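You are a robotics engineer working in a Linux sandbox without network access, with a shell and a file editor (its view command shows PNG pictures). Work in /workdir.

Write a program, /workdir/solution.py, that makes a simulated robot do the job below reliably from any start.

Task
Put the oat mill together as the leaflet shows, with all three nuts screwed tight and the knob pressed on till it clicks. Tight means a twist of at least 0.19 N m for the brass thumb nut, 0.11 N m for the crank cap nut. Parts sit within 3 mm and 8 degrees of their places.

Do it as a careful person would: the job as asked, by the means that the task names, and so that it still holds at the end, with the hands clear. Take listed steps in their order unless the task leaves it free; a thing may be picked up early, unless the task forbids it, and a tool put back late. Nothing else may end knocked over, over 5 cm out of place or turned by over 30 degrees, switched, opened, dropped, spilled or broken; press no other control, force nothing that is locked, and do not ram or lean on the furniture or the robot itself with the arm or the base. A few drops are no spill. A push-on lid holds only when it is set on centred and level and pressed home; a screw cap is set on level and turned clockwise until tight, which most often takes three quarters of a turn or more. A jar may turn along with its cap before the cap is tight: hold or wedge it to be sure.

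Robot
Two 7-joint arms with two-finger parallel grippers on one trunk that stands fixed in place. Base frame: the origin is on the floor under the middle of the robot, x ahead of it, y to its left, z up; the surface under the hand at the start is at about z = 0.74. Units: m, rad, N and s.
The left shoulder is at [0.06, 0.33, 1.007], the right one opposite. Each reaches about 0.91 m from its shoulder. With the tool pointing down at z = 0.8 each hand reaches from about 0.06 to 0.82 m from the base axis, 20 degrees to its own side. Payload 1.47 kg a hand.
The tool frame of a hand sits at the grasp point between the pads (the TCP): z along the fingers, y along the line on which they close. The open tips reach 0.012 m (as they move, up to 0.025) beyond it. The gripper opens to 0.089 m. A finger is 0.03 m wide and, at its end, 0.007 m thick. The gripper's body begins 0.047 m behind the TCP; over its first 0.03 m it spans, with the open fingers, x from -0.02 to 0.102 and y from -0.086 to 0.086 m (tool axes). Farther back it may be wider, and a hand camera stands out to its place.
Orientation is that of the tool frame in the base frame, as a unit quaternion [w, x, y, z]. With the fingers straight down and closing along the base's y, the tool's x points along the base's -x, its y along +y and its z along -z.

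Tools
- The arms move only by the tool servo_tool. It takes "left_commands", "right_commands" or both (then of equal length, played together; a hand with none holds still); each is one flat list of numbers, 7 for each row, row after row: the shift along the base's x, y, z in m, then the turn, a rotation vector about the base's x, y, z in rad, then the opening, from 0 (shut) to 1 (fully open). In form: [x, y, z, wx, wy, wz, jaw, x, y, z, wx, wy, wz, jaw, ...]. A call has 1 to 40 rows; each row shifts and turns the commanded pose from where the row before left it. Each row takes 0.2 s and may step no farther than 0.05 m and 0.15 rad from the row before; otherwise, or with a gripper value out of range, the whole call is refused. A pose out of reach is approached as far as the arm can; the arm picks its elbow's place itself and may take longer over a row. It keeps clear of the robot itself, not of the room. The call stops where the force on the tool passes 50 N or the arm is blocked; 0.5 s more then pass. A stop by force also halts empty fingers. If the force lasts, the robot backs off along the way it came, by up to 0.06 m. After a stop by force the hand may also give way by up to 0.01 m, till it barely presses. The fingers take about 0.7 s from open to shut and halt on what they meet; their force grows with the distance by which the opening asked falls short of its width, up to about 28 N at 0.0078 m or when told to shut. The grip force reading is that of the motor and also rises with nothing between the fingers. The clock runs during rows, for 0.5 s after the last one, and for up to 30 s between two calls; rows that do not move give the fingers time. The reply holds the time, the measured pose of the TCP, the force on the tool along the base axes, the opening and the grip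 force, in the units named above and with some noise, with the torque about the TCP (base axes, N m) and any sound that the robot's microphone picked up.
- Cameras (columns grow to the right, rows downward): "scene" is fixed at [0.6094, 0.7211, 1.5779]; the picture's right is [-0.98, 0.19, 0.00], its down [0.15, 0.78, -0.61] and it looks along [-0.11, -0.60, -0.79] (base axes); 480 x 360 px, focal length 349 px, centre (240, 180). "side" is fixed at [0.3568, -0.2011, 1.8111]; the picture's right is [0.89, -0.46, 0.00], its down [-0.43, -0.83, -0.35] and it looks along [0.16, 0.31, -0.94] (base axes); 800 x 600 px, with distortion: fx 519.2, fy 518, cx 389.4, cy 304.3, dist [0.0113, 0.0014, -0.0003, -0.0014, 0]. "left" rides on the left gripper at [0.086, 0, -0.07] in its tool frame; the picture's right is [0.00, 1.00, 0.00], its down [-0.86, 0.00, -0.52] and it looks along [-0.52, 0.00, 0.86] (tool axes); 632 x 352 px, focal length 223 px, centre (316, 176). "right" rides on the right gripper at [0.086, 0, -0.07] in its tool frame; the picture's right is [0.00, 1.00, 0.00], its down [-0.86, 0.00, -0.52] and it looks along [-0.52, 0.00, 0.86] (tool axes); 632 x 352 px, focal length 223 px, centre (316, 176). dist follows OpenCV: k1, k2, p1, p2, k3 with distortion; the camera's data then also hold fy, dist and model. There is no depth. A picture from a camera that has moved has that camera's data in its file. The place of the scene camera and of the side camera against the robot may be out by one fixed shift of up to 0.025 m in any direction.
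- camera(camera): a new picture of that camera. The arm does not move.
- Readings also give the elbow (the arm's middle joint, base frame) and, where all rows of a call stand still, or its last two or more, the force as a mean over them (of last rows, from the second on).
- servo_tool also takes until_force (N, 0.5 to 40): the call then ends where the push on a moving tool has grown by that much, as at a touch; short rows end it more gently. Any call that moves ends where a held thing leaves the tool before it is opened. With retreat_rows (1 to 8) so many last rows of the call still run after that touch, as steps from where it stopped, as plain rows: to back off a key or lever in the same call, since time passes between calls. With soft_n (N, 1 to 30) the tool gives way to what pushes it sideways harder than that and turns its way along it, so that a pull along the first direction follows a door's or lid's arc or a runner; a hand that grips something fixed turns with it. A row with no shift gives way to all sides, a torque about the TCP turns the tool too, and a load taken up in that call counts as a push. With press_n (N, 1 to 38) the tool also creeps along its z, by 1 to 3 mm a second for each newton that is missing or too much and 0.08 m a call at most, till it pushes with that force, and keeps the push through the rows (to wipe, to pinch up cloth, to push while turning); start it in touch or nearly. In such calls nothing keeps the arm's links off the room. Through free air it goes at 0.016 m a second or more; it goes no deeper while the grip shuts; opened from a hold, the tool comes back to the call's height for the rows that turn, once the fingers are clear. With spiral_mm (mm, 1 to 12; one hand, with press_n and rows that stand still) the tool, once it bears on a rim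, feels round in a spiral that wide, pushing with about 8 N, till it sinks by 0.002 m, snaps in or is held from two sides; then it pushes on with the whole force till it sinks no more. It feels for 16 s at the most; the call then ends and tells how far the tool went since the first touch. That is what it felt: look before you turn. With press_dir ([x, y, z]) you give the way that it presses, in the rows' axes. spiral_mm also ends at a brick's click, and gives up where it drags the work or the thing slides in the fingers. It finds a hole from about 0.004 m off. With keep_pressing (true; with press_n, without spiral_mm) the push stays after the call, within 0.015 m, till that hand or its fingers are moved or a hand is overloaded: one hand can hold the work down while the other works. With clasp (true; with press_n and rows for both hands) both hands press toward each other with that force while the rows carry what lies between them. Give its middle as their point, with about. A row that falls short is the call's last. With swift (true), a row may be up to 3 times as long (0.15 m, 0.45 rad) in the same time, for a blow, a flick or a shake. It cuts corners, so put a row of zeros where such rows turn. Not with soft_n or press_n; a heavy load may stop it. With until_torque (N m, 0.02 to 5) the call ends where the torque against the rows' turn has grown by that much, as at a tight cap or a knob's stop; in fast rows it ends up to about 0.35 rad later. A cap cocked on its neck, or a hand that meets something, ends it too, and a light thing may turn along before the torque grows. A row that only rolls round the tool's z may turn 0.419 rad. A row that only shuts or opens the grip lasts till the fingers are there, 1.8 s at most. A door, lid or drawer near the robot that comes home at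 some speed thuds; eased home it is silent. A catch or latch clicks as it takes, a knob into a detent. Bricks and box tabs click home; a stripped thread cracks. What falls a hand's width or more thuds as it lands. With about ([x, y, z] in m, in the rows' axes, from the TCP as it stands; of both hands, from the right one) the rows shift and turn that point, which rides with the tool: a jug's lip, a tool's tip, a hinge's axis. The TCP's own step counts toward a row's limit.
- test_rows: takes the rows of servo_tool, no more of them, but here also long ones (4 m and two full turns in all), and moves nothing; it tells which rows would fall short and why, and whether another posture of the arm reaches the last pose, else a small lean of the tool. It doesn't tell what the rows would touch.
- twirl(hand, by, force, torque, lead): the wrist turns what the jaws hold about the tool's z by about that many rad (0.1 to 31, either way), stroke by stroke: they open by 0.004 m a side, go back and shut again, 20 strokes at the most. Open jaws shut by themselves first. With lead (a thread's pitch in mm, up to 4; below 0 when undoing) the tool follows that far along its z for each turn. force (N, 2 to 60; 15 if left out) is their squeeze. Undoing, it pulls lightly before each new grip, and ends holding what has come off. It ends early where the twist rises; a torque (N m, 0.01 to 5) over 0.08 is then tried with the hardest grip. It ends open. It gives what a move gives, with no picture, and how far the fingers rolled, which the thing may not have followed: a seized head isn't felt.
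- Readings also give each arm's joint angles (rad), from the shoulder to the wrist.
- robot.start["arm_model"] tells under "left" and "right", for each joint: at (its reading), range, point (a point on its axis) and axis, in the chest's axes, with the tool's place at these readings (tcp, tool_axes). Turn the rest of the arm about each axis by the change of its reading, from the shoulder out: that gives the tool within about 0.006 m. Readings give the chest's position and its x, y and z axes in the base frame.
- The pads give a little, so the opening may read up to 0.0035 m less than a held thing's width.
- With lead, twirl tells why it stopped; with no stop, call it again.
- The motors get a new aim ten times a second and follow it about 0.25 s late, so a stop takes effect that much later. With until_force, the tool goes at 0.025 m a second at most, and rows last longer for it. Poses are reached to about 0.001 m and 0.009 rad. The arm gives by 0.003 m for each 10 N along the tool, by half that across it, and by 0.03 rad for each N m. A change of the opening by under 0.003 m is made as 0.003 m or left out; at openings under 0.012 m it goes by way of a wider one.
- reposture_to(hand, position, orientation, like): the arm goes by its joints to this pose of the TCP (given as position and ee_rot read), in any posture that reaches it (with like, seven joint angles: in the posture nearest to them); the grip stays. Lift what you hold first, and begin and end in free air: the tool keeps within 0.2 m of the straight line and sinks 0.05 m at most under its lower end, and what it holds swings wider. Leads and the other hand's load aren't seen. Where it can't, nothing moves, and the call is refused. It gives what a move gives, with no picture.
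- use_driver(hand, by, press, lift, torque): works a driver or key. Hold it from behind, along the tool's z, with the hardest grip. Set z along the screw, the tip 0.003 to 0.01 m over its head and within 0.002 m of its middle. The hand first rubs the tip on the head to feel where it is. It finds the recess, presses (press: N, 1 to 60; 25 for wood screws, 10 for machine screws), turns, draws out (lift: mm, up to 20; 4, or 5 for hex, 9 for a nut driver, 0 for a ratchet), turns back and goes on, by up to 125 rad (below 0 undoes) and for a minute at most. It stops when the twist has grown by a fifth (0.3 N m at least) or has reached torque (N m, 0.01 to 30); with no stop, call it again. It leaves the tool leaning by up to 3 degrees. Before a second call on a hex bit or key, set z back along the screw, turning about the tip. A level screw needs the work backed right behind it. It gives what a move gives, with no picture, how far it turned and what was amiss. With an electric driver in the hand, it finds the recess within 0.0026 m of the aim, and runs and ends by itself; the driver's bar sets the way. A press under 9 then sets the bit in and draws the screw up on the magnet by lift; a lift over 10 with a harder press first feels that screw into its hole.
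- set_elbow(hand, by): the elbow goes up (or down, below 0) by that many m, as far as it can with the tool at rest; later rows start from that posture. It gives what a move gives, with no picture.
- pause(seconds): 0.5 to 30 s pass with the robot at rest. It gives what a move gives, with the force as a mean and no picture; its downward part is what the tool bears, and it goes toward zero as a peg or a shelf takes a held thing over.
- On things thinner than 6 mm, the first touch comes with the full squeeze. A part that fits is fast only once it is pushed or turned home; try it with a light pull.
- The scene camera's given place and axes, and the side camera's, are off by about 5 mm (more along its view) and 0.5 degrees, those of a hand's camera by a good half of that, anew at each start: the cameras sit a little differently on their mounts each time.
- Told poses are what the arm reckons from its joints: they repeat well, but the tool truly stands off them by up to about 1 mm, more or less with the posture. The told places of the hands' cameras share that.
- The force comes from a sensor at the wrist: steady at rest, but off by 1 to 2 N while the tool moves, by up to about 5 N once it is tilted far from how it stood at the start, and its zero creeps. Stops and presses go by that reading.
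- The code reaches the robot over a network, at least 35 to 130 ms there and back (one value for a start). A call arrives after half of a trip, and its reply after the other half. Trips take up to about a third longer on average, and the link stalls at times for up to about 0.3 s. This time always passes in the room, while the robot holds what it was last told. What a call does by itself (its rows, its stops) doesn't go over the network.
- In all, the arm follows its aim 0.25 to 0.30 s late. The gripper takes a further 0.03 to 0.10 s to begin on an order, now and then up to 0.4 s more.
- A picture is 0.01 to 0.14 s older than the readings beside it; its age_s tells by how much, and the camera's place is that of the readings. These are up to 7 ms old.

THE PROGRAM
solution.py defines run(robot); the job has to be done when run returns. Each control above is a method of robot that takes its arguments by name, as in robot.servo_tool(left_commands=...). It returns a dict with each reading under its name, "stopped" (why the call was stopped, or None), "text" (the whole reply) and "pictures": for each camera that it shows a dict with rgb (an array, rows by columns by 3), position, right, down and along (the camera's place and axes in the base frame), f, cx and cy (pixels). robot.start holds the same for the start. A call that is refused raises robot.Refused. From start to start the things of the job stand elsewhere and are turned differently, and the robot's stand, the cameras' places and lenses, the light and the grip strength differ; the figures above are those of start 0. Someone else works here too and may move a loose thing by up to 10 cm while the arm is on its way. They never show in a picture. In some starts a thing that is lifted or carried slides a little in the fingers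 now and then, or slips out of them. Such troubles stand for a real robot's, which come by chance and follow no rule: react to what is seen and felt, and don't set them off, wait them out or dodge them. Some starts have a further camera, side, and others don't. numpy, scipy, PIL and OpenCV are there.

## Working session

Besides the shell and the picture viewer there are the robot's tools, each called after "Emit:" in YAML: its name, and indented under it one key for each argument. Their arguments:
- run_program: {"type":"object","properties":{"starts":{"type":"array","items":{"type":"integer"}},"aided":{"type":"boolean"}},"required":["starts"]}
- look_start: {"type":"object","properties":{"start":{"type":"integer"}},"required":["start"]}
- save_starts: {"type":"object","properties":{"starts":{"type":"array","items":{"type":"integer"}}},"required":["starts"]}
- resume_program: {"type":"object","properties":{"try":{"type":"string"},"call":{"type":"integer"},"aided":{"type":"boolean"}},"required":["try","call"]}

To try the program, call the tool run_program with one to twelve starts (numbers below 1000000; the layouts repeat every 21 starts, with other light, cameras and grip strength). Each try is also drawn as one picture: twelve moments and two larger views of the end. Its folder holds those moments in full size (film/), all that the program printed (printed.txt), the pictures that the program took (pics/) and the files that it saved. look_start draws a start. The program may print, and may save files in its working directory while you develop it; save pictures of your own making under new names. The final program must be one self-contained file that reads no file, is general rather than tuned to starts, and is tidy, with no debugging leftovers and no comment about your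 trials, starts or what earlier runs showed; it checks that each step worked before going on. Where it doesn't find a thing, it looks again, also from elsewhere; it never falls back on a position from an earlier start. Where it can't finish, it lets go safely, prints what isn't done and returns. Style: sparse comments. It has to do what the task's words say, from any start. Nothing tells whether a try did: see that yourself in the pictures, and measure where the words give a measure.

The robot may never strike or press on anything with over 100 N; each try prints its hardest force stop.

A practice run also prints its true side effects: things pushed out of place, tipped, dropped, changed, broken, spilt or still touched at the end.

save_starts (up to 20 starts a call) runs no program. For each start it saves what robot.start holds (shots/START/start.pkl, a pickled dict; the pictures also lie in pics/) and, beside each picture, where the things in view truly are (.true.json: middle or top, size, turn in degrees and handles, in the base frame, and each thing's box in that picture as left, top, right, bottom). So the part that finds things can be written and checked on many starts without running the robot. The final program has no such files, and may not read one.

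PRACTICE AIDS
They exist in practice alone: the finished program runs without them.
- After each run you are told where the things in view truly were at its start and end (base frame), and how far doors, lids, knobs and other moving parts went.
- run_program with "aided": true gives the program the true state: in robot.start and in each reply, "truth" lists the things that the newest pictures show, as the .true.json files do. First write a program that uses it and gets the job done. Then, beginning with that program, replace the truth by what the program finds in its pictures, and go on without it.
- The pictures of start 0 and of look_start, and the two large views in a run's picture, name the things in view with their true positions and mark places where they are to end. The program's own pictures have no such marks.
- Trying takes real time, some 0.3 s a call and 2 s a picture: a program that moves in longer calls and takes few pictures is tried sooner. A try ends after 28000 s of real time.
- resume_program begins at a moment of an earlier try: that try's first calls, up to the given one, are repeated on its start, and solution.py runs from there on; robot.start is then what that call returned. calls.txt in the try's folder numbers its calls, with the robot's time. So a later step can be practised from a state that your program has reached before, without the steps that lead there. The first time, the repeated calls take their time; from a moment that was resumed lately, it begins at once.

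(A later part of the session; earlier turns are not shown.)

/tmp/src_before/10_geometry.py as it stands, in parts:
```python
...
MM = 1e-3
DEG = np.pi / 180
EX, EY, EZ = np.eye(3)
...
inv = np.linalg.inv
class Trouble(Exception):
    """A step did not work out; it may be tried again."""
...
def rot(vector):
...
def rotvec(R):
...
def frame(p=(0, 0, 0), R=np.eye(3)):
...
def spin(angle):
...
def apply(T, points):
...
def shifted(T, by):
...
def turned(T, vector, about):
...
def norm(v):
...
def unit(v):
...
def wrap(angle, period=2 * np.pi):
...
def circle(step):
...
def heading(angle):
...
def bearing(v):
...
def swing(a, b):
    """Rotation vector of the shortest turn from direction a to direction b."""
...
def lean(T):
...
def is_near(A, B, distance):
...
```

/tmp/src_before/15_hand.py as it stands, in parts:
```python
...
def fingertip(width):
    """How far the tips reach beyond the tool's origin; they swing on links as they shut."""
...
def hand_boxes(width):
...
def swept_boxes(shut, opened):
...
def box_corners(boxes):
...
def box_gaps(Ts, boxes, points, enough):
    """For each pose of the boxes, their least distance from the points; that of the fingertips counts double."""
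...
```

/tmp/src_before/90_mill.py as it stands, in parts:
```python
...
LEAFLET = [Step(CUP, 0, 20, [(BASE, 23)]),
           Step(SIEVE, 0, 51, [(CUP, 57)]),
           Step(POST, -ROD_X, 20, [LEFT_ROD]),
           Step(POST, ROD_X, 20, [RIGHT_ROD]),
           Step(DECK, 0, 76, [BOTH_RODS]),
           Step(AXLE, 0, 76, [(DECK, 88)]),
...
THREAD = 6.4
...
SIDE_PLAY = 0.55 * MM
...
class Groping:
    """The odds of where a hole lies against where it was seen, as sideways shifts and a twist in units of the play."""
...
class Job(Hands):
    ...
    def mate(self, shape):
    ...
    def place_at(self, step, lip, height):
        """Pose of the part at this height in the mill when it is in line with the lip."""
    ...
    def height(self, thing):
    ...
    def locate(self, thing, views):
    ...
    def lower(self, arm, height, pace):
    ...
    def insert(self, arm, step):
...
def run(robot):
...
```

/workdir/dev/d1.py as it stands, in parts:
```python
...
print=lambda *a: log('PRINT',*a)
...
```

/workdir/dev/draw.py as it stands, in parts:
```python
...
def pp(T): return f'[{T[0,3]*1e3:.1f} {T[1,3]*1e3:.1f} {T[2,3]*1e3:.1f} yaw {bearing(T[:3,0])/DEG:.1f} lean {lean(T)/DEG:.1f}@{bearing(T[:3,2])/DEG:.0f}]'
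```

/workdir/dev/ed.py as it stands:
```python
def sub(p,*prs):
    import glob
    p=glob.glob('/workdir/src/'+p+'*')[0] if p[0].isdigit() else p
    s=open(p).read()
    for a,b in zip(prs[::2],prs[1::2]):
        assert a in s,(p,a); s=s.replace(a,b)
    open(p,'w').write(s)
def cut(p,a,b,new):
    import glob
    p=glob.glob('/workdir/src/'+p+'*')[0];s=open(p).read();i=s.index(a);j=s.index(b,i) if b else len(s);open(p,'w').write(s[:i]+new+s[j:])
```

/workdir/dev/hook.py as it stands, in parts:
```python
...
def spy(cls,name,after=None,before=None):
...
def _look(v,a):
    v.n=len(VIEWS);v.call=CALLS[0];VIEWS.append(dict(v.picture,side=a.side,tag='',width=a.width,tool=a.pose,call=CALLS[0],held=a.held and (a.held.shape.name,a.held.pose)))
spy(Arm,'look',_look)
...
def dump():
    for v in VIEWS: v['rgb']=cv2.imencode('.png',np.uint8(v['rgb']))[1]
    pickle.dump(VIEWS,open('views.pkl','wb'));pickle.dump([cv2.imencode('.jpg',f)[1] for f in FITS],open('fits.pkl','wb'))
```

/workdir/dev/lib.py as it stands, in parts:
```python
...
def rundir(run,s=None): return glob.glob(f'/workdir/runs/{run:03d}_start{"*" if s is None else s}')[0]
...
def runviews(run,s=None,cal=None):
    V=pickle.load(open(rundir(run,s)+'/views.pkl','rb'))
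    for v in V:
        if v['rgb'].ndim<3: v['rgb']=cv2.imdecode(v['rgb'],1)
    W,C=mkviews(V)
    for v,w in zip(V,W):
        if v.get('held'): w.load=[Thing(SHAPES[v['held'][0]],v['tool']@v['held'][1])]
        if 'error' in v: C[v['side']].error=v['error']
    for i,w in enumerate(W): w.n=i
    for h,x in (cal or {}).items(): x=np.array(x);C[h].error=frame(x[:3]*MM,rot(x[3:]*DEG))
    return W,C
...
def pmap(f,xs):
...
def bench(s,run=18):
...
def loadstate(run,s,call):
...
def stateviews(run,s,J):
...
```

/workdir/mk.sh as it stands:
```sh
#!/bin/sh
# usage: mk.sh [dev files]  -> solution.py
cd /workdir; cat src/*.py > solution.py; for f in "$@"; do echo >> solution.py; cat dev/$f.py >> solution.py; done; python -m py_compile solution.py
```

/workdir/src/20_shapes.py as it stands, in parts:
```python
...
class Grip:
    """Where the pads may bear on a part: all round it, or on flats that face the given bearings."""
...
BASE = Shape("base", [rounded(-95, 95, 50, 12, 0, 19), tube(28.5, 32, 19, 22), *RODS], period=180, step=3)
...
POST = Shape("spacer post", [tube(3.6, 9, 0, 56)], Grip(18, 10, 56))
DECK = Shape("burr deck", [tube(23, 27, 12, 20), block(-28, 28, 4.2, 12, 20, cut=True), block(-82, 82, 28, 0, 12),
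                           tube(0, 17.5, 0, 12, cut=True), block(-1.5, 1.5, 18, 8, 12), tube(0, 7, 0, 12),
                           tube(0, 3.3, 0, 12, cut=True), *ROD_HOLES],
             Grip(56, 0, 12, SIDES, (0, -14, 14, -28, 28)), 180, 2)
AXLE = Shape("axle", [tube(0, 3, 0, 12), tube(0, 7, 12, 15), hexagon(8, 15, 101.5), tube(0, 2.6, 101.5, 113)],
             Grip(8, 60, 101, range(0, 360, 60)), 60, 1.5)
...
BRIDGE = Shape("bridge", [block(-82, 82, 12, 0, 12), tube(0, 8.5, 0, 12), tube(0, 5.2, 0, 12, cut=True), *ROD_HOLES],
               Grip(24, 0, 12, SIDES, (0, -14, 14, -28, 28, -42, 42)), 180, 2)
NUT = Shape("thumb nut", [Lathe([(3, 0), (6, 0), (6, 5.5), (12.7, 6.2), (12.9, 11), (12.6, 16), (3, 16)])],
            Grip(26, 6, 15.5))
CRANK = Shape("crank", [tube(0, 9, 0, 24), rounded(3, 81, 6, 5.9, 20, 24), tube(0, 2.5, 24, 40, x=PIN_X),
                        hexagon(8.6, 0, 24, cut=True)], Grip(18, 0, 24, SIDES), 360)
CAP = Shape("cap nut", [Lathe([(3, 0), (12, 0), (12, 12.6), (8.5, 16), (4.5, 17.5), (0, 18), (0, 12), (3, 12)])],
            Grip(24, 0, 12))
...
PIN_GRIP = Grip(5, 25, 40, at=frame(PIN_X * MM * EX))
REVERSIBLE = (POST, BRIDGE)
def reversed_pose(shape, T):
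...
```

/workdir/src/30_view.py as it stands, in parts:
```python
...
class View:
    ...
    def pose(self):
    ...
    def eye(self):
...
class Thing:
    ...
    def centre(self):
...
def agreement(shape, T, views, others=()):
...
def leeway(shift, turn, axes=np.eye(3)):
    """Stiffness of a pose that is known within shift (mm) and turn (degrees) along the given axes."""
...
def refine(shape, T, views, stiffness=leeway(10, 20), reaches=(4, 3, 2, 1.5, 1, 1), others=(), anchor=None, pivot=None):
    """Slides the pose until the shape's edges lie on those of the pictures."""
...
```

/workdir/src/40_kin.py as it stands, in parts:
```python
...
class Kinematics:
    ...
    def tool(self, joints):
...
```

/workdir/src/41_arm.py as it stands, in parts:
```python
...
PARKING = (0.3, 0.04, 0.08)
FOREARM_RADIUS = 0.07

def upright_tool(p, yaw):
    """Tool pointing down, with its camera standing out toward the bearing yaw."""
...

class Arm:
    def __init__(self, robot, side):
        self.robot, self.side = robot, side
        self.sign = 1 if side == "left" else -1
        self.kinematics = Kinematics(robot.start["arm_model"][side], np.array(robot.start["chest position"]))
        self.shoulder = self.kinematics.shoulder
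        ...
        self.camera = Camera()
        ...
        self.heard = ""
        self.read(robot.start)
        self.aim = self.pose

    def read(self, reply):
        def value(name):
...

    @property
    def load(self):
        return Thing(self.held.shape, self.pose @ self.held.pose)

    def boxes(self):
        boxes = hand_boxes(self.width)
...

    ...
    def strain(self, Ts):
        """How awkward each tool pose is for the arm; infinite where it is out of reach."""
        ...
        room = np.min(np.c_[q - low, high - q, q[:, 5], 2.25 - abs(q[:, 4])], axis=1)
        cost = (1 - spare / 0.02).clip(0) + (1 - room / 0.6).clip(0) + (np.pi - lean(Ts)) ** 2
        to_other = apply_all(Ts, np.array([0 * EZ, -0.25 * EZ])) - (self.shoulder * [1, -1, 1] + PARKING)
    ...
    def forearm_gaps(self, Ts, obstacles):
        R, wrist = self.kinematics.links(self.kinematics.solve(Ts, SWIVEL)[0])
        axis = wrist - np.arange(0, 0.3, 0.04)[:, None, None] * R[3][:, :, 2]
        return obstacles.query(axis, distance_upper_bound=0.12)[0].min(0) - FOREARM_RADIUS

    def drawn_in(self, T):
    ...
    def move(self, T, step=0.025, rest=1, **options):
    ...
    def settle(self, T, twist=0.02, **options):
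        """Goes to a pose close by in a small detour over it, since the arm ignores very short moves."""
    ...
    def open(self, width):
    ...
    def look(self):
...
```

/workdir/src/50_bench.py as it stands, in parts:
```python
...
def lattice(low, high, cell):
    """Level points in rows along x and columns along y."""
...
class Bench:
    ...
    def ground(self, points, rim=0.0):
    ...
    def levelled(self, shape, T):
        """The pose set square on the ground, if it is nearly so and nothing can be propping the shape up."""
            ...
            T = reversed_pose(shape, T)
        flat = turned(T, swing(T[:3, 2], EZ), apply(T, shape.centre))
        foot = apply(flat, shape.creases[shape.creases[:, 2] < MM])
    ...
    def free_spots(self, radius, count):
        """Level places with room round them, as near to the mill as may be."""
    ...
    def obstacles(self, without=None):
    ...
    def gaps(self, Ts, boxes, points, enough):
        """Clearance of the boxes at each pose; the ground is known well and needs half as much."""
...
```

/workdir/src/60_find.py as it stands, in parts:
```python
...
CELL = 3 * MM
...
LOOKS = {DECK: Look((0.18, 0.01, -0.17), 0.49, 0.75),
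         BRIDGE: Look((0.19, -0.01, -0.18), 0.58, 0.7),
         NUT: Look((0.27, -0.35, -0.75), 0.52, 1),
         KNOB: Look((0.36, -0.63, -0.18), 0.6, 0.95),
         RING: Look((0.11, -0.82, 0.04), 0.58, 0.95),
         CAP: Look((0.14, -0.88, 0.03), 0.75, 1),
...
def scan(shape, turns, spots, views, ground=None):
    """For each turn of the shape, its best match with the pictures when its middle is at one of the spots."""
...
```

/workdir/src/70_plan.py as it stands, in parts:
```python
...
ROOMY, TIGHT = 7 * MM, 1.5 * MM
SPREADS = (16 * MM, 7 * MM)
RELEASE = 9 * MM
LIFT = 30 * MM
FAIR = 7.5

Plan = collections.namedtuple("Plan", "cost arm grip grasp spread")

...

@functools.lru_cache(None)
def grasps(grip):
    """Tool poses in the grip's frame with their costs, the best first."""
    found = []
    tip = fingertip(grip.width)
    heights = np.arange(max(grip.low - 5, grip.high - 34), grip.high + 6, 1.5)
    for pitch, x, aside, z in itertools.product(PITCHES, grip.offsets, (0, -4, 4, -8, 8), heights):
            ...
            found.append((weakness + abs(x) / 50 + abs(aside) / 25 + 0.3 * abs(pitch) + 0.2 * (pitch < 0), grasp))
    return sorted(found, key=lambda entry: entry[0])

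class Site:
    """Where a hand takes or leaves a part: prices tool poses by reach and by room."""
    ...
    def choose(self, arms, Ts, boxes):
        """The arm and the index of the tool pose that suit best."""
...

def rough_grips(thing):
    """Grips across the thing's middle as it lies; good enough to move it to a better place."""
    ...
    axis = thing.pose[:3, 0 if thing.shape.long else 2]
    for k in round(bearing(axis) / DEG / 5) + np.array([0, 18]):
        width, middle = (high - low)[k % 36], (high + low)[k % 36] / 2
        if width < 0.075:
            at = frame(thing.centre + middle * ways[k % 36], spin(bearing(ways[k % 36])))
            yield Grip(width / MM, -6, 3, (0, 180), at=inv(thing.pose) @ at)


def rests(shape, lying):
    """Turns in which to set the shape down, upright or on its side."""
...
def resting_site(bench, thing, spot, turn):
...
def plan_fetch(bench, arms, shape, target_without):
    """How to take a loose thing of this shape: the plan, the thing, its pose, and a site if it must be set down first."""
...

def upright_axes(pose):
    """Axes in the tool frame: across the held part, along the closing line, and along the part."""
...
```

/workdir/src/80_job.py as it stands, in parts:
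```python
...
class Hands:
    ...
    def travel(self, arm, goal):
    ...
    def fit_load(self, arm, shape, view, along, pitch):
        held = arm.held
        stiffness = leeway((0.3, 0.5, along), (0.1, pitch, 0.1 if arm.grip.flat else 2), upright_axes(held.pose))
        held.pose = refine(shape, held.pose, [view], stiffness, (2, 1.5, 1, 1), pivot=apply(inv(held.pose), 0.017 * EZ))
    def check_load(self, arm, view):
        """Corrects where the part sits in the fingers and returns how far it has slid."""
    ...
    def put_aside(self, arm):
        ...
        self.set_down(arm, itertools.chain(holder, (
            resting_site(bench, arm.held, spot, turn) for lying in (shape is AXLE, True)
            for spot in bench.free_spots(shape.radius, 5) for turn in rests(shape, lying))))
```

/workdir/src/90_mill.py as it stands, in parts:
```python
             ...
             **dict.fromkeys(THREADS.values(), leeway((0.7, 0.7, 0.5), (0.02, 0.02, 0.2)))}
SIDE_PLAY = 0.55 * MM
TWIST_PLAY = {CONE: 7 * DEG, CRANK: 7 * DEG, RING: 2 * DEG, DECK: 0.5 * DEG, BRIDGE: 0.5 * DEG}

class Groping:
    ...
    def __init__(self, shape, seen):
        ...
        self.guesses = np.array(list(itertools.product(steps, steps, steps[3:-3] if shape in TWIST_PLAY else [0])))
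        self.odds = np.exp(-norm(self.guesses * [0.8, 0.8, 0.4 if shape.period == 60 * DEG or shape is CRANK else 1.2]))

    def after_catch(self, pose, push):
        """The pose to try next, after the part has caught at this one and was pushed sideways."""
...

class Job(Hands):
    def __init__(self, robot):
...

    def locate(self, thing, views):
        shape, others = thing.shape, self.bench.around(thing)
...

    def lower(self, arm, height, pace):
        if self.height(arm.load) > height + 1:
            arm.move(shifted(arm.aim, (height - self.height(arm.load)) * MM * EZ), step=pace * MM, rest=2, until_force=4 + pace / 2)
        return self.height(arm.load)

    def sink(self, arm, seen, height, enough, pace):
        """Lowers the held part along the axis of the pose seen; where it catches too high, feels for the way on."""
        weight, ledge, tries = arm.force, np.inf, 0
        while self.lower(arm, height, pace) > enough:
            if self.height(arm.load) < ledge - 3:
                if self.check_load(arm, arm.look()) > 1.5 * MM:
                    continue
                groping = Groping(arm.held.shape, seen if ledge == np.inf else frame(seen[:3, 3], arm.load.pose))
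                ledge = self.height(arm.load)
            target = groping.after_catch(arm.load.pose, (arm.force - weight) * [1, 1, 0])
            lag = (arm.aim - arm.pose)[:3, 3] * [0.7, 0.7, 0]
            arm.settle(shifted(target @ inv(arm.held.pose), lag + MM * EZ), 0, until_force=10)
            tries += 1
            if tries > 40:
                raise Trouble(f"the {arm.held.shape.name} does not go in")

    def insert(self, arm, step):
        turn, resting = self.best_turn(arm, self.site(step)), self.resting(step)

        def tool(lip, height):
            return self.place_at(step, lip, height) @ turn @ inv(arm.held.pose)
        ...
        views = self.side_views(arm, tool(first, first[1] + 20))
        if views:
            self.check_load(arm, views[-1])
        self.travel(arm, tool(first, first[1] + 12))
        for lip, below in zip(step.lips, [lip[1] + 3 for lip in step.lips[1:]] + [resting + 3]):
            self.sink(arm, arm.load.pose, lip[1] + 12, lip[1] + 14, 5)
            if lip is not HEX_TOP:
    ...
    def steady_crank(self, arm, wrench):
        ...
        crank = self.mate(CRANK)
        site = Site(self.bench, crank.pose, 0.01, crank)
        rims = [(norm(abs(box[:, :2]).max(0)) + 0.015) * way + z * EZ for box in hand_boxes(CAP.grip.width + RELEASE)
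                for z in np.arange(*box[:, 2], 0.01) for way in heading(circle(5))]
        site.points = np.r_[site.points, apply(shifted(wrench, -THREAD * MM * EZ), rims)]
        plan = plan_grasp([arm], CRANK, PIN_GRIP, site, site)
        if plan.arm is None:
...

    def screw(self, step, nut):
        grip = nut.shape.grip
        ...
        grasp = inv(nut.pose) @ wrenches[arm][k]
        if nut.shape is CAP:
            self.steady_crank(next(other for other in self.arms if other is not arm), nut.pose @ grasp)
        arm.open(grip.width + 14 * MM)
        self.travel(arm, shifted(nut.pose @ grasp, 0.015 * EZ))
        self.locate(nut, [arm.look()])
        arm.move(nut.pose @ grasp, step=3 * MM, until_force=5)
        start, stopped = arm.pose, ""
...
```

```bash
cd /workdir; ls runs/028_start34/film | tr '\n' ' '; python - <<'E'
import cv2,glob,numpy as np
f=sorted(glob.glob('/workdir/runs/028_start34/film/*.png'))
ims=[cv2.resize(cv2.imread(x)[:200,180:480],None,fx=1.6,fy=1.6,interpolation=cv2.INTER_CUBIC) for x in f[6:9]]
cv2.imwrite('/workdir/v/b.png',np.hstack(ims))
E
```

```text
00_0s.png 01_33s.png 02_72s.png 03_95s.png 04_135s.png 05_222s.png 06_323s.png 07_486s.png 08_668s.png 09_784s.png 10_955s.png 11_1078s.png 
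```

View /workdir/v/b.png

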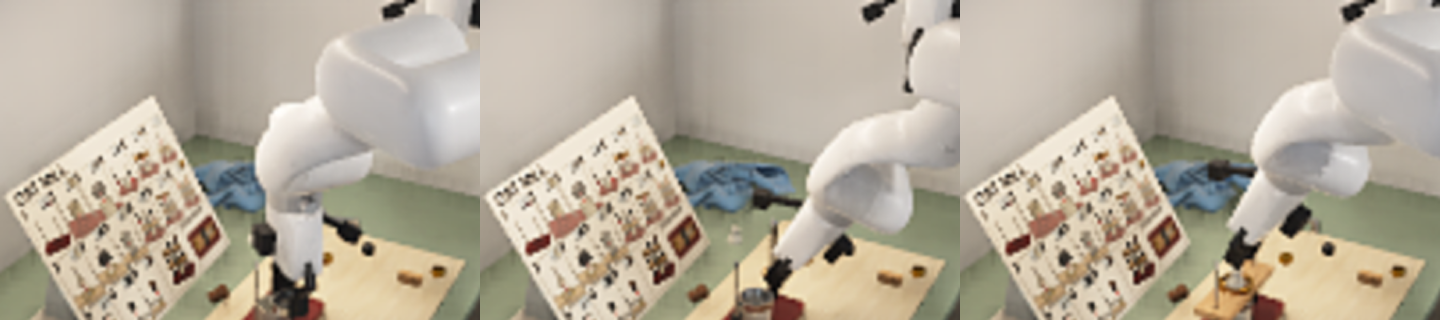

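```bash
cd /workdir/dev; cat > e6.py <<'E'
from ed import *
sub('41','FOREARM_RADIUS = 0.07','FOREARM_RADIUS = 0.08','''        axis = wrist - np.arange(0, 0.3, 0.04)[:, None, None] * R[3][:, :, 2]
        return obstacles.query(axis, distance_upper_bound=0.12)[0].min(0) - FOREARM_RADIUS
''','''        heel = Ts[:, :3, 3] - self.kinematics.hand[2] * Ts[:, :3, 2]
        spine = [heel] + [wrist - back * R[3][:, :, 2] for back in np.arange(0, 0.3, 0.04)]
        return obstacles.query(spine, distance_upper_bound=0.12)[0].min(0) - FOREARM_RADIUS
''','''        self.aim = self.pose

    def read''','''        self.aim, self.tare = self.pose, self.force

    def read''','''    def boxes(self):''','''    @property
    def side_push(self):
        return (self.force - self.tare) * [1, 1, 0]

    def boxes(self):''')
cut('90','    def after_catch(','class Job','''        self.heights, self.distances = [], []

    def chamfer_hint(self):
        """How much likelier each guess is if a chamfer explains the heights at which the part caught."""
        depths = np.mean(self.heights) - self.heights
        expected = (2.5 * MM - np.array(self.distances)).clip(0, 1.8 * MM)
        expected -= expected.mean(0)
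        gain = (depths @ expected - (expected ** 2).sum(0) / 2) / (0.4 * MM) ** 2
        return 1 + np.exp(gain / max(1, gain.max() / 8))

    def after_catch(self, pose, push):
        """The pose to try next, after the part has caught at this one and was pushed sideways."""
        away = self.guesses - np.r_[(pose - self.seen)[:2, 3], rotvec(pose @ inv(self.seen))[2]] / self.play
        self.heights.append(pose[2, 3])
        self.distances.append(SIDE_PLAY * norm(away))
        self.odds *= 1 - 0.97 * np.exp(-(norm(away) / 1.3) ** 4)
        self.odds *= np.exp(np.clip(norm(push) - 0.9, 0, 1) * np.tanh(away @ unit(push)))
        x, y, twist = self.guesses[np.argmax(self.odds * self.chamfer_hint())] * self.play
        return frame((self.seen[0, 3] + x, self.seen[1, 3] + y, pose[2, 3]), spin(twist) @ self.seen)


''')
sub('90','else 1.2]))\n\n        self.heights','else 1.2]))\n        self.heights','SIDE_PLAY = 0.55 * MM\n','SIDE_GIVE = 0.15 * MM\nSIDE_PLAY = 0.55 * MM\n')
cut('90','    def lower(','    def insert(','''    def lower(self, arm, height, pace):
        """Lowers the held part, first easing it if it binds; returns whether it met something."""
        binds = norm(arm.side_push) > 2
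        if binds:
            arm.move(shifted(arm.aim, SIDE_GIVE * arm.side_push), rest=0)
        drop = self.height(arm.load) - height
        return drop > 1 and arm.move(shifted(arm.aim, -drop * MM * EZ), step=pace * MM, rest=2, until_force=10 if binds else 4 + pace / 2)

    def sink(self, arm, seen, height, enough, pace):
        """Lowers the held part along the axis of the pose seen; where it catches too high, feels for the way on."""
        ledge, tries = np.inf, 0
        while self.lower(arm, height, pace) and self.height(arm.load) > enough:
            if self.height(arm.load) < ledge - 3:
                if self.check_load(arm, arm.look()) > 1.5 * MM:
                    continue
                groping = Groping(arm.held.shape, seen if ledge == np.inf else frame(seen[:3, 3], arm.load.pose))
                ledge = self.height(arm.load)
            target = groping.after_catch(arm.load.pose, arm.side_push)
            lag = (arm.aim - arm.pose)[:3, 3] * [0.7, 0.7, 0]
            arm.settle(shifted(target @ inv(arm.held.pose), lag + 2 * MM * EZ), 0, until_force=10)
            tries += 1 + (norm(arm.side_push) > 2)
            if tries > 40:
                raise Trouble(f"the {arm.held.shape.name} does not go in")

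''')
sub('90','''        self.travel(arm, tool(first, first[1] + 12))
''','''        self.travel(arm, tool(first, first[1] + 12))
        arm.tare = arm.force
''')
cut('90','    def screw(','        if nut.shape is CAP:\n            self.steady','''    def wrench(self, nut):
        """The arm and the grasp for turning the nut; at the end of its reach the hand has to lean a little."""
        grip, site = nut.shape.grip, Site(self.bench, nut.pose, 0.015, nut)
        tips = nut.pose[:3, 3] + (grip.low + 1.5) * MM * EZ
        for tilt in np.arange(9) * DEG:
            for arm in self.arms[:1] if nut.shape is CAP else sorted(self.arms, key=lambda arm: norm(tips - arm.shoulder)):
                outward = bearing(tips - arm.shoulder)
                Ts = upright_tool(tips + fingertip(grip.width) * EZ, outward + circle(30))
                Ts = turned(Ts, tilt * heading(outward - np.pi / 2), nut.centre)
                with contextlib.suppress(Trouble):
                    return arm, inv(nut.pose) @ Ts[site.choose([arm], Ts, hand_boxes(grip.width + RELEASE))[1]]
        raise Trouble(f"the {nut.shape.name} is out of reach")

    def screw(self, step, nut):
        grip, (arm, grasp) = nut.shape.grip, self.wrench(nut)
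''')
sub('80','''        stiffness = leeway((0.3, 0.5, along),''','''        stiffness = leeway((0.3, 0.5 if shape is held.shape else 0.05, along),''')
E
python e6.py; cat > a1.py <<'E'
from lib import *
J=loadstate(28,39,620);nut=J.bench.fitted[-1];a,g=J.wrench(nut);print(a.side,180-lean(g)/DEG)
for s in (39,38,34):
    st=sorted(int(f.split('state')[1][:-4]) for f in glob.glob(rundir(28,s)+'/state*'));V=None;o=[]
    for c,d in zip(st,st[1:]):
        J=loadstate(28,s,c);V=V or stateviews(28,s,J);b=J.bench
        vs=[v for v in V if c<v.picture['call']<d and v.load][2:4]
        if len(vs)==2:
            T=refine(BASE,b.base.pose,vs,leeway((3,3,.02),(.02,.02,2)),(3,2,1.5,1),others=b.fitted)
            o.append(f"{J.done}:{agreement(BASE,T,vs,b.fitted):.2f}/{norm((T-b.base.pose)[:3,3])*1e3:.1f}")
    print(s,*o)
E
python a1.py
```

```text
left 4.999999999999915
39 0:0.67/0.4 1:0.46/1.9 2:0.63/2.0 3:0.67/2.0 4:0.53/0.3 5:0.60/0.3 6:0.76/0.2 7:0.66/1.7 8:0.61/0.4 9:0.59/2.2 10:0.68/2.4 11:0.35/2.0 12:0.59/0.2 13:0.57/0.1 14:0.71/0.6 15:0.58/0.4
38 0:0.55/0.7 1:0.48/1.3 2:0.65/2.6 2:0.66/2.4 3:0.66/1.3 4:0.54/0.3 4:0.66/0.7 5:0.65/1.0 6:0.44/1.5 7:0.66/0.8 8:0.63/0.9 9:0.68/1.2 10:0.63/0.8 11:0.51/0.4 12:0.62/1.9 12:0.58/1.6
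34 0:0.58/0.9 1:0.53/0.9 2:0.63/1.4 3:0.67/1.3 4:0.65/0.8 5:0.66/0.9 6:0.76/1.4
```

```bash
cd /workdir/dev; cat > a1.py <<'E'
from lib import *
for s in (39,38):
    st=sorted(int(f.split('state')[1][:-4]) for f in glob.glob(rundir(28,s)+'/state*'));V=None;o=[]
    for c,d in zip(st,st[1:]):
        J=loadstate(28,s,c);V=V or stateviews(28,s,J);b=J.bench
        vs=[v for v in V if c<v.picture['call']<d and v.load][2:4];step=LEAFLET[J.done]
        if len(vs)==2 and step.shape in (POST,NUT,DECK):
            T=refine(BASE,b.base.pose,vs,leeway((3,3,2),(.02,.02,2)),(3,2,1.5,1),others=b.fitted,pivot=0*EZ)
            th=J.mate(step.lips[0][0]);J.locate(th,vs)
            print(s,J.done,vs[0].side[0],'%.0f'%(180-lean(vs[0].tool)/DEG),((T-b.base.pose)[:3,3]*1e3).round(1),((th.pose-b.base.pose)[:3,3]*1e3).round(1))
E
python a1.py
```

```text
39 2 l 30 [-1.6  1.1 -0.5] [-1.4  0.8  0.1]
39 3 l 30 [-1.8  1.1 -0.4] [-1.4  0.9  0.1]
39 4 r 0 [ 0.4  0.4 -1. ] [ 0.4  0.4 -0. ]
39 9 l 5 [-1.7  1.4 -0.3] [-1.3  1.1  0.2]
39 10 l 20 [-1.8  1.5  0.1] [-1.4  1.1  0. ]
39 12 r 15 [ 0.1 -0.1 -1.2] [ 0.2  0.1 -0. ]
39 13 r 10 [ 0.   0.1 -1.6] [-0.1  0.  -0.1]
38 2 l 30 [-1.6  2.  -0.3] [0.  0.9 0. ]
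38 2 l 30 [-1.   2.1 -0.6] [ 0.6  0.9 -0. ]
38 3 l 30 [-0.8  1.  -1.5] [-0.7  0.4 -0. ]
38 4 r 0 [-0.1  0.3 -0.5] [-0.1  0.1  0. ]
38 4 l 0 [-0.4 -0.6 -0.4] [-0.4 -0.6 -0.1]
38 9 l 0 [-0.3 -1.3 -0.3] [-0.6 -0.5  0.2]
38 10 l 10 [-0.7  0.4 -1.4] [-0.5 -0.2  0.2]
38 12 r 0 [-0.1 -1.9 -1. ] [-0.2 -0.5  0.2]
38 12 l 0 [-1.  -1.3 -0.2] [-1.  -0.3  0.3]
```

```bash
cd /workdir/dev; cat > e7.py <<'E'
from ed import *
sub('90','''    def locate(self, thing, views):''','''    def locate_mill(self, views):
        """Shifts the base and all that is fitted to where the pictures show them; returns whether it was far."""
        base, fitted = self.bench.base, self.bench.fitted

        def fit(T):
            T = refine(BASE, T, views, leeway((3, 3, 1), (0.02, 0.02, 2)), others=fitted, pivot=0 * EZ)
            return agreement(BASE, T, views, fitted), T

        match, T = fit(base.pose)
        if match < 0.5:
            spots = lattice(base.centre - 0.12, base.centre + 0.12, CELL).reshape(-1, 3) + base.centre * EZ
            _, guess = max(scan(BASE, spin(np.arange(-45, 46, 3) * DEG) @ base.pose, spots, views), key=by_rating)
            _, T = max((max(match + 0.15, 0.35), T), fit(guess), key=by_rating)
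        far = not is_near(T, base.pose, 6 * MM)
        change = frame(np.r_[T[:2, 3], base.pose[2, 3]], spin(bearing(T[:3, 0]))) @ inv(base.pose)
        for thing in (base, *self.bench.threads, *fitted):
            thing.pose = change @ thing.pose
        return far

    def locate(self, thing, views):''','''        if views:
            self.check_load(arm, views[-1])
''','''        if views:
            self.check_load(arm, views[-1])
            if self.locate_mill(views):
                raise Trouble("the mill has been moved")
''','''        self.locate(nut, [arm.look()])
''','''        views = [arm.look()]
        self.locate_mill(views)
        self.locate(nut, views)
''')
sub('hook.py','''    v.n=len(VIEWS);v.call=CALLS[0];VIEWS.append(dict(v.picture,''','''    v.n=len(VIEWS);v.call=CALLS[0];VIEWS.append(0);_put(dict(v.picture,rgb=cv2.imencode('.png',v.rgb)[1],''',
'''    for v in VIEWS: v['rgb']=cv2.imencode('.png',np.uint8(v['rgb']))[1]
    pickle.dump(VIEWS,open('views.pkl','wb'));pickle.dump([cv2.imencode('.jpg',f)[1] for f in FITS],open('fits.pkl','wb'))''','''    pickle.dump(list(FITS),open('fits.pkl','wb'))
def _put(v):
    with open('views.pkl','ab') as o: pickle.dump(v,o)
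import ctypes,fcntl
_trim=lambda *a,**k: ctypes.CDLL('libc.so.6').malloc_trim(0)
def _free(r,S,shapes):
    S.odd=S.tints=None
    for v in S.views:
        for k in('smooth','grain','soft_grain'): v.__dict__.pop(k,None)
    _trim();LOCK and LOCK.pop().close()
LOCK=[]
def _lock(*a,**k):
    while not LOCK:
        for i in range(3):
            try: f=open(f'/tmp/mill{i}.lock','a')
            except OSError: return
            try: fcntl.flock(f,fcntl.LOCK_EX|fcntl.LOCK_NB);LOCK.append(f);return
            except OSError: f.close()
        import select;select.select([],[],[],1)
spy(Bench,'__init__',before=lambda *a:(_trim(),_lock()));spy(Search,'__init__',before=_lock);spy(Search,'find',_free);spy(Hands,'travel',_trim)''','FITS=[]\n','''class _Fits(list):
    def append(s,im): list.append(s,cv2.imencode('.jpg',im)[1])
FITS=_Fits()
''')
sub('lib.py',"""    V=pickle.load(open(rundir(run,s)+'/views.pkl','rb'))
""","""    f=open(rundir(run,s)+'/views.pkl','rb');V=[]
    while f.peek(1): V.append(pickle.load(f))
    if isinstance(V[0],list): V=V[0]
""")
sub('sm',"        if 'VIA' in l:","        if 'leant on' in l and not(o and o[-1].startswith('LEANT')): o.append(f'LEANT#{n}')\n        if 'VIA' in l:")
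E
python e7.py; cat > p2.py <<'E'
from lib import *
import sys
def job(case):
    k,tilt,where=case;J=loadstate(28,38,107);b=J.bench
    for a in J.arms: a.pose=a.aim=a.parking
    for st in LEAFLET[:k]:
        th=next(t for t in b.loose if t.shape is st.shape);b.loose.remove(th);th.pose=J.place_at(st,st.lips[-1],st.seat);b.fitted.append(th)
    st=LEAFLET[k];sh=st.shape;b.loose=[t for t in b.loose if t.shape is not sh]
    spot=apply(b.base.pose,[0,-.17,0]) if where=='free' else np.array([.735-sh.box[1,1],-.078,0]);spot[2]=b.ground(spot,sh.box[1,1]*.5)
    b.loose=[t for t in b.loose if norm(t.skin-spot).min()>sh.radius]
    th=Thing(sh,None);th.pose=frame(spot);b.loose.append(th);th.pose=resting_site(b,th,spot,spin(1.3)@frame(R=rot(tilt*DEG*(EX if sh.long else EY)))).pose;o=[];t=time.time()
    for _ in range(4):
        p,th,pose,site=plan_fetch(b,J.arms,sh,functools.partial(J.site,st))
        o.append(f"{p.cost:.0f}"+(f"{p.arm.side[0]}>{lean(site.pose)/DEG:.0f}" if site else ''))
        if not site: break
        th.pose=site.pose
    return f"{sh.name.split()[0]} {tilt} {where[0]}: {' '.join(o)} ({time.time()-t:.0f}s)"
if __name__=='__main__': print(*pmap(job,eval(sys.argv[1])),sep=' | ')
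E
timeout 570 python p2.py "[(k,t,w) for k,ts in {0:(90,180),1:(180,),4:(90,180),5:(90,),6:(105,),7:(90,180),8:(93,180),9:(90,),11:(90,),13:(90,180),14:(90,180),15:(90,170),16:(85,180)}.items() for t in ts for w in ('free',)]"
```

```text
(no output)
```

```bash
cd /workdir/dev; cat > a1.py <<'E'
from lib import *
t=time.time();print({s.name[:6]:(len(grasps(s.grip)),len(s.grip.yaws)) for s in LOOKS},time.time()-t)
J=loadstate(28,38,107);a=J.arms[0];b=J.bench
th=[t for t in b.loose if t.shape is POST][0];G=np.array([g for c,g in grasps(POST.grip)]);Ts=(th.pose@spin(POST.grip.yaws)@G[:300,None]).reshape(-1,4,4)
t=time.time();a.strain(Ts);print(len(Ts),time.time()-t)
t=time.time();[a.strain(Ts[:36]) for _ in range(10)];print((time.time()-t)/10)
S=Site(b,th.pose,.03,th);t=time.time();b.gaps(Ts[:720],swept_boxes(.018,.03),S.points,ROOMY);print(time.time()-t)
import cProfile,pstats,p2
cProfile.run("print(p2.job((13,180,'free')))",'/tmp/p');pstats.Stats('/tmp/p').sort_stats('cumtime').print_stats('solution',12)
E
timeout 400 python a1.py | grep -v "^$" | cut -c1-250
```

```text
(no output)
```

```bash
cd /workdir/dev; pkill -f a1.py; pkill -f p2.py; cat > e8.py <<'E'
from ed import *
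cut('70','    return sorted(found, key=lambda entry: entry[0])','def rough_grips','''    return tuple(map(np.array, zip(*sorted(found, key=by_rating))))


class Site:
    """Where a hand takes or leaves a part: prices the wanted tool poses, for each arm, by reach and by room."""

    def __init__(self, bench, pose, rise, without=None, keep_out=np.zeros((0, 3))):
        self.bench, self.pose, self.rise = bench, pose, rise
        points = np.r_[bench.obstacles(without), keep_out]
        self.points, self.tree = points[norm(points - pose[:3, 3]) < 0.4], cKDTree(points)

    def strains(self, arms, Ts, boxes, wanted=True):
        costs = np.full((len(arms), *Ts.shape[:-2]), np.inf)
        above = Ts[..., 2, 3] + (Ts[..., 2, :3] @ box_corners(boxes).T).min(-1) > self.bench.table
        for arm, own, asked in zip(arms, costs, np.broadcast_to(wanted & above, costs.shape)):
            if asked.any():
                own[asked] = np.maximum(arm.strain(Ts[asked]), arm.strain(shifted(Ts[asked], self.rise * EZ)))
        for T in self.bench.failed_grasps:
            costs += 2 * np.exp(-(((Ts - T) * [1.2, 1.2, 1.2, 30]) ** 2).sum((-1, -2)))
        return costs

    def crowding(self, arms, Ts, boxes, wanted):
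        gaps = np.zeros(Ts.shape[:-2])
        gaps[wanted.any(0)] = self.bench.gaps(Ts[wanted.any(0)], boxes, self.points, ROOMY)
        costs = np.where(wanted & (gaps > TIGHT), 4 * (1 - gaps / ROOMY) ** 3, np.inf)
        for arm, own, asked in zip(arms, costs, np.isfinite(costs)):
            if asked.any():
                own[asked] += np.where(arm.forearm_gaps(Ts[asked], self.tree) > TIGHT, 0, np.inf)
        return costs

    def choose(self, arms, Ts, boxes):
        """The arm and the index of the tool pose that suit best."""
        costs = self.strains(arms, Ts, boxes)
        costs += self.crowding(arms, Ts, boxes, np.isfinite(costs))
        if not np.isfinite(costs).any():
            raise Trouble("the hand cannot get there")
        a, k = np.unravel_index(costs.argmin(), costs.shape)
        return arms[a], k


def plan_grasp(arms, shape, grip, source, target, from_below=False):
    """The best grasp that suits both sites; its cost is infinite if there is none."""
    width, yaws = grip.width, grip.yaws
    fits = abs(wrap(yaws[:, None] - yaws, (shape.period or DEG) if grip is shape.grip else 2 * np.pi)) < DEG
    sides = grip.frame @ spin(yaws) @ turned(np.eye(4), from_below * np.pi * EY, (grip.low + grip.high) / 2 * MM * EZ)
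    weaknesses, poses = grasps(grip)
    boxes = swept_boxes(width, width + RELEASE)
    best = Plan(np.inf, None, grip, None, None)

    def at_best_turn(costs):
        return np.where(fits, costs[..., None, :], np.inf).min(-1)

    def promising(costs):
        return costs < best.cost - 0.1

    for batch in np.split(np.arange(len(poses)), np.arange(1, len(poses) ** 0.5, dtype=int) ** 2):
        spun = sides @ poses[batch, None]
        here, there = source.pose @ spun, target.pose @ spun
        costs = weaknesses[batch, None] + source.strains(arms, here, boxes, promising(weaknesses[batch, None] + slant(here)))
        leaving = target.strains(arms, there, boxes, promising(at_best_turn(costs) + slant(there)))
        leaving += target.crowding(arms, there, boxes, promising(at_best_turn(costs) + leaving))
        costs += at_best_turn(leaving)
        kept = promising(costs).any(0)
        costs[:, kept] += np.where(box_gaps(spun[kept], hand_boxes(width + 3 * MM), shape.skin, MM) > 0, 0, np.inf)
        for opening, extra in SPREADS:
            total = costs + extra + source.crowding(arms, here, swept_boxes(width, width + opening), promising(costs + extra))
            if promising(total).any():
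                a, g, k = np.unravel_index(total.argmin(), total.shape)
                best = Plan(total[a, g, k], arms[a], grip, spun[g, k], opening)
    return best


''')
sub('70','SPREADS = (16 * MM, 7 * MM)','SPREADS = ((16 * MM, 0), (7 * MM, 0.5))','@functools.lru_cache(None)\ndef grasps','@functools.lru_cache(30)\ndef grasps','"""Tool poses in the grip\'s frame with their costs, the best first."""','"""Costs, and tool poses in the grip\'s frame, the best first."""',
'grip.high + 6, 1.5)','grip.high + 6, 1.5 if grip.high - grip.low < 25 else 2.5)')
sub('41','(1 - room / 0.6).clip(0) + (np.pi - lean(Ts)) ** 2','(1 - room / 0.6).clip(0) + slant(Ts)','''class Arm:''','''def slant(Ts):
    """Cost of a tool that does not point down."""
    return (np.pi - lean(Ts)) ** 2


class Arm:''')
sub('p2.py','''    return f"{sh''','''    print(f"{sh''','''s)"\n''','''s)",end=' | ',flush=True)\n''',"print(*pmap(job,eval(sys.argv[1])),sep=' | ')","pmap(job,eval(sys.argv[1]))")
E
python e8.py; timeout 560 python p2.py "[(k,t,w) for k,ts in {0:(0,90,180),1:(180,),2:(0,),4:(90,180),5:(90,),6:(105,),7:(0,90,180),8:(93,180),9:(90,),11:(90,),13:(90,180),14:(90,180),15:(90,170),16:(85,180)}.items() for t in ts for w in ('free',)]"
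```

```text
flour 0 f: 0 (0s) | flour 90 f: 3 (1s) | flour 180 f: 3r>90 3 (1s) | spacer 0 f: 1 (2s) | flour 180 f: 7r>90 6 (3s) | burr 180 f: 3l>90 3 (1s) | burr 90 f: 22l>90 inf (2s) | cone 105 f: 6 (1s) | ring 0 f: 6 (4s) | axle 90 f: 22l>90 22l>90 22l>90 22l>90 (6s) | ring 90 f: 7 (1s) | hopper 93 f: 3 (0s) | hopper 180 f: 5l>90 3 (2s) | spacer 90 f: 3 (1s) | bridge 90 f: 22l>90 22l>90 22l>90 22l>90 (5s) | thumb 90 f: 4 (1s) | ring 180 f: 4l>90 7l>0 6 (11s) | crank 90 f: 22r>90 22r>90 22r>90 22r>90 (21s) | crank 180 f: 3r>90 5r>90 3 (2s) | cap 90 f: 3 (0s) | cap 170 f: 5l>90 5r>90 3 (5s) | knob 85 f: 3 (0s) | thumb 180 f: 22l>180 22l>180 22l>180 22l>180 (49s) | knob 180 f: 22l>180 22l>180 22l>180 22l>180 (45s) | 
```

```bash
cd /workdir/dev; cat > e9.py <<'E'
from ed import *
cut('70','def rests(shape, lying):','def upright_axes','''def rests(shape, tilt=0, drop=0):
    """Ways to set the shape down: turned about the vertical, tilted by so many degrees and let go so many millimetres up."""
    yaws = circle(60) if tilt else np.arange(0, shape.period or 1, 60 * DEG) + np.pi / 2
    return spin(yaws) @ frame(drop * MM * EZ, rot((tilt or 15 * (shape is CRANK)) * DEG * EY))


def resting_site(bench, thing, spot, rest):
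    T = frame(spot, rest) @ frame(-thing.shape.centre)
    return Site(bench, shifted(T, (spot + rest[:3, 3] - apply(T, thing.shape.skin).min(0)) * EZ), LIFT, thing)


def shifts(thing, pose):
    """Ways to make a thing easier to take: a grip, whether from the underside, and how to set it down."""
    shape, as_it_lies = thing.shape, spin(circle(120 if 1 < lean(pose) < 2.5 else 360)) @ frame(R=pose)
    if lean(pose) > OVERTURNED:
        yield shape.grip, True, rests(shape, 70 if shape.height < 1.6 * shape.box[1, 0] else 90, 8 * (shape.radius < 0.03))
        yield shape.grip, True, as_it_lies
    else:
        yield PIN_GRIP if shape is CRANK and lean(pose) > 1 else shape.grip, False, rests(shape)
    for grip in rough_grips(thing):
        on_edge = shape in (DECK, BRIDGE) and 1 < lean(pose) < OVERTURNED
        yield grip, False, as_it_lies @ frame(R=rot(on_edge * 0.45 * swing(EZ, pose[2, :3])))


def plan_fetch(bench, arms, shape, target_without):
    """How to take a loose thing of this shape: the plan, the thing, its pose, and a site if it must be set down first."""
    sources = [(thing, Site(bench, T, LIFT, thing)) for thing in bench.loose if thing.shape is shape
               for T in (thing.pose, reversed_pose(shape, thing.pose))[:1 + (shape in REVERSIBLE and lean(thing.pose) > 1)]]
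    best = min(((plan_grasp(arms, shape, shape.grip, source, target_without(thing)), thing, source.pose, None)
                for thing, source in sources), key=lambda option: option[0].cost)
    for thing, source in sources:
        for grip, from_below, ways in shifts(thing, source.pose):
            if best[0].cost < FAIR or plan_grasp(arms, shape, grip, source, source, from_below).arm is None:
                continue
            for spot in bench.free_spots(shape.radius, 3):
                for site in (resting_site(bench, thing, spot, rest) for rest in ways if best[0].cost >= FAIR):
                    plan = plan_grasp(arms, shape, grip, source, site, from_below)
                    if plan.arm and not 30 * DEG < lean(site.pose) < lean(source.pose) - 20 * DEG:
                        onward = plan_grasp(arms, shape, shape.grip, site, target_without(thing)).cost
                        plan = plan._replace(cost=(FAIR + max(plan.cost, min(onward, 5 * FAIR))) / 2)
                    if plan.cost < best[0].cost - 0.5:
                        best = plan, thing, source.pose, site
                if best[0].cost < 1.5 * FAIR:
                    break
    return best


''')
sub('70','FAIR = 7.5\n','FAIR = 7.5\nOVERTURNED = 115 * DEG\n')
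sub('80','''            resting_site(bench, arm.held, spot, turn) for lying in (shape is AXLE, True)
            for spot in bench.free_spots(shape.radius, 5) for turn in rests(shape, lying))))''','''            resting_site(bench, arm.held, spot, rest) for way in ((0, 0), (90, 0), (90, 10))[shape is AXLE:]
            for spot in bench.free_spots(shape.radius, 5) for rest in rests(shape, *way))))''')
sub('50','''        flat = turned(T, swing''','''        if shape is AXLE and lean(T) > 1:
            return T @ spin(bearing(T[2]) + np.pi / 2)
        flat = turned(T, swing''')
sub('90','''        site = Site(self.bench, crank.pose, 0.01, crank)
''','','''        site.points = np.r_[site.points, apply(shifted(wrench, -THREAD * MM * EZ), rims)]
''','''        site = Site(self.bench, crank.pose, 0.01, crank, apply(shifted(wrench, -THREAD * MM * EZ), rims))
''')
sub('p2.py',"th.pose=site.pose","th.pose=site.pose\n        if sh.long and 30*DEG<lean(th.pose)<80*DEG: break","o=[];t=time.time()","th.pose=b.levelled(sh,th.pose);o=[];t=time.time()")
E
python e9.py; timeout 300 python p2.py "[(k,t,w) for k,ts in {0:(180,),1:(180,),4:(90,180),5:(94,),7:(180,),8:(180,),11:(90,),13:(43,180),14:(-90,180),15:(170,),16:(180,)}.items() for t in ts for w in ('free',)]"; cat > a1.py <<'E'
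from lib import *
import lib,p2
f=lib.plan_grasp
def g(arms,sh,grip,s,t,fb=False):
    r=f(arms,sh,grip,s,t,fb);print(f'w{grip.width*1e3:.0f} {lean(s.pose)/DEG:.0f}>{lean(t.pose)/DEG:.0f} {r.cost:.1f};',end=' ');g.n+=1
    if g.n>12: raise SystemExit
    return r
g.n=0;lib.plan_grasp=g;p2.job((14,90,'free'))
E
timeout 100 python a1.py
```

```text
flour 180 f: 3r>70 2 (1s) | burr 90 f: 3r>49 (1s) | burr 180 f: 4r>70 (0s) | axle 94 f: 7 (0s) | flour 180 f: 7r>70 5 (3s) | hopper 180 f: 5r>70 2 (1s) | bridge 90 f: inf (2s) | thumb 43 f: 2 (1s) | ring 180 f: 5l>70 7r>0 6 (13s) | crank -90 f: 8r>15 1 (3s) | crank 180 f: 4r>70 (1s) | cap 170 f: 4l>70 3 (2s) | knob 180 f: 6l>90 4 (2s) | thumb 180 f: 22l>180 22l>180 22l>180 22l>180 (43s) | w18 90>0 inf; w5 90>90 3.0; w5 90>15 inf; w5 90>15 inf; w5 90>15 inf; w5 90>15 inf; w5 90>15 inf; w5 90>15 inf; w5 90>15 inf; w5 90>15 inf; w5 90>15 inf; w5 90>15 inf; w5 90>15 inf; 
```

```bash
cd /workdir/dev; cat > e9.py <<'E'
from ed import *
sub('70','''        yield shape.grip, True, rests(shape, 70 if shape.height < 1.6 * shape.box[1, 0] else 90, 8 * (shape.radius < 0.03))
''','''        yield shape.grip, True, rests(shape, 70) if shape.radius > 0.025 else rests(shape, 88, 10)
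''','''        yield grip, False, as_it_lies @ frame(R=rot(on_edge * 0.45 * swing(EZ, pose[2, :3])))
''','''        yield grip, False, shifted(as_it_lies @ frame(R=rot(0.45 * swing(EZ, pose[2, :3]))), 6 * MM * EZ) if on_edge else as_it_lies
''')
E
python e9.py; timeout 400 python p2.py "[(11,90,'free'),(13,180,'free'),(14,90,'free'),(15,170,'free'),(7,180,'free')]+[(k,t,'gutter') for k,ts in {0:(90,),6:(105,),7:(90,180),9:(90,),13:(43,90,180),15:(90,170),16:(85,)}.items() for t in ts]"; cd ..; ./mk.sh draw hook d1
```

```text
bridge 90 f: 3l>49 (1s) | thumb 180 f: 8l>88 5 (6s) | cap 170 f: 3l>88 5 (2s) | crank 90 f: 22r>90 22r>90 22r>90 22r>90 (23s) | ring 180 f: 8r>70 7r>0 6 (16s) | flour 90 g: 4 (1s) | cone 105 g: 8r>105 6 (3s) | ring 180 g: inf (1s) | ring 90 g: 7r>90 7 (5s) | spacer 90 g: inf (2s) | thumb 43 g: inf (1s) | thumb 180 g: inf (1s) | thumb 90 g: 8r>90 4 (4s) | cap 90 g: 8r>90 3 (3s) | knob 85 g: 8r>85 3 (3s) | cap 170 g: 22r>170 3l>88 3 (19s) | 
```

```bash
cd /workdir/dev; python - <<'E'
from ed import *
sub('70','''    for k in round(bearing(axis) / DEG / 5) + np.array([0, 18]):
''','''    lengthwise = round(bearing(axis) / DEG / 5)
    for k, top in (lengthwise, 0.8 * points[:, 2].max() / MM), (lengthwise + 18, 3):
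''','Grip(width / MM, -6, 3, (0, 180)','Grip(width / MM, -6, top, (0, 180)')
E
cat > a1.py <<'E'
from lib import *
import lib,p2
J=loadstate(28,38,1086);b=J.bench;th=[t for t in b.loose if t.shape is NUT][0];print(pp(b.leaflet[0].pose),apply(inv(b.leaflet[0].pose),th.centre),apply(inv(b.board.pose),b.leaflet[0].pose[:3,3]))
S=Site(b,th.pose,LIFT,th)
for z in (2,4,6):
  for ax in (0,-4,-8):
    T=upright_tool(np.r_[th.centre[:2],b.table]+[ax*MM,0,z*MM+fingertip(.026)],np.array([np.pi]));bx=swept_boxes(.026,.033)
    print(z,ax,S.strains(J.arms,T,bx).ravel(),b.gaps(T,bx,S.points,ROOMY),J.arms[1].forearm_gaps(T,S.tree),end='; ')
f=lib.plan_grasp
def g(arms,sh,grip,s,t,fb=False):
    r=f(arms,sh,grip,s,t,fb);g.n+=1
    if g.n<14 or r.arm: print(f'w{grip.width*1e3:.0f} {lean(s.pose)/DEG:.0f}>{lean(t.pose)/DEG:.0f}@{bearing(t.pose[:3,2])/DEG:.0f} {r.cost:.1f};',end=' ')
    if g.n>45: raise SystemExit
    return r
g.n=0;lib.plan_grasp=g
plan_fetch(b,J.arms,NUT,functools.partial(J.site,LEAFLET[13]));print();g.n=0;p2.job((14,90,'free'))
E
timeout 200 python a1.py
```

```text
[735.3 22.5 739.4 yaw -2.5 lean 90.0@-93] [-0.0107  0.0089  0.1011] [-0.0318  0.1979 -0.009 ]
2 0 [inf inf] [-0.0038] [0.0362]; 2 -4 [inf inf] [-0.0051] [0.0341]; 2 -8 [inf inf] [-0.014] [0.0321]; 4 0 [inf inf] [-0.0031] [0.0379]; 4 -4 [inf inf] [-0.0031] [0.0358]; 4 -8 [inf inf] [-0.01] [0.0338]; 6 0 [inf inf] [-0.0011] [0.0396]; 6 -4 [inf inf] [-0.0011] [0.0375]; 6 -8 [inf inf] [-0.006] [0.0356]; w26 173>0@0 inf; w26 173>173@-12 inf; w26 173>173@-12 inf; w26 173>173@-12 inf; w25 173>173@-12 inf; 
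w18 90>0@0 inf; w5 90>90@-16 3.0; w5 90>15@90 inf; w5 90>15@150 inf; w5 90>15@-150 inf; w5 90>15@-90 inf; w5 90>15@-30 inf; w5 90>15@30 inf; w5 90>15@90 inf; w5 90>15@150 inf; w5 90>15@-150 inf; w5 90>15@-90 inf; w5 90>15@-30 inf; w4 90>90@-16 3.3; w4 90>90@-16 3.3; w4 90>90@104 3.3; w4 90>90@-136 3.3; w4 90>90@-16 3.3; w4 90>90@104 3.3; w4 90>90@-136 3.3; w4 90>90@-16 3.3; w4 90>90@104 3.3; w4 90>90@-136 3.3; w5 90>90@-16 1.7; 
```

```bash
cd /workdir/dev; python - <<'E'
from ed import *
sub('70','spin(circle(120 if 1 < lean(pose) < 2.5 else 360))','spin(circle(120 if 1 < lean(pose) < 2.5 else 360)[::-1])')
E
timeout 200 python p2.py "[(14,90,'free')]"; cd ..; ./mk.sh draw hook d1; cd /tmp; mkdir -p tt; cd tt; python -c "
import sys;sys.path.insert(0,'/workdir');import solution as S,numpy as np
g=S.Groping(S.POST,np.eye(4));T=np.eye(4);h=np.array([-1,.7])*1e-3
for hole in ([-1,.7],[2,-1],[0,2.5]):
 for ch in (1,0):
  g=S.Groping(S.POST,np.eye(4));T=np.eye(4)
  for k in range(60):
    T[:2,3]+=np.random.normal(0,.35e-3,2);d=np.linalg.norm(T[:2,3]*1e3-hole)
    if d<.6: break
    T[2,3]=(min(d,2.4)*ch+np.random.normal(0,.15))*1e-3;T=g.after_catch(T,np.random.normal(0,.3,3)*[1,1,0])
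  print(hole,ch,k,end='; ')
"
```

```text
crank 90 f: 22r>90 22r>90 22r>90 22r>90 (23s) | [-1, 0.7] 1 1; [-1, 0.7] 0 6; [2, -1] 1 7; [2, -1] 0 41; [0, 2.5] 1 12; [0, 2.5] 0 16; 
```

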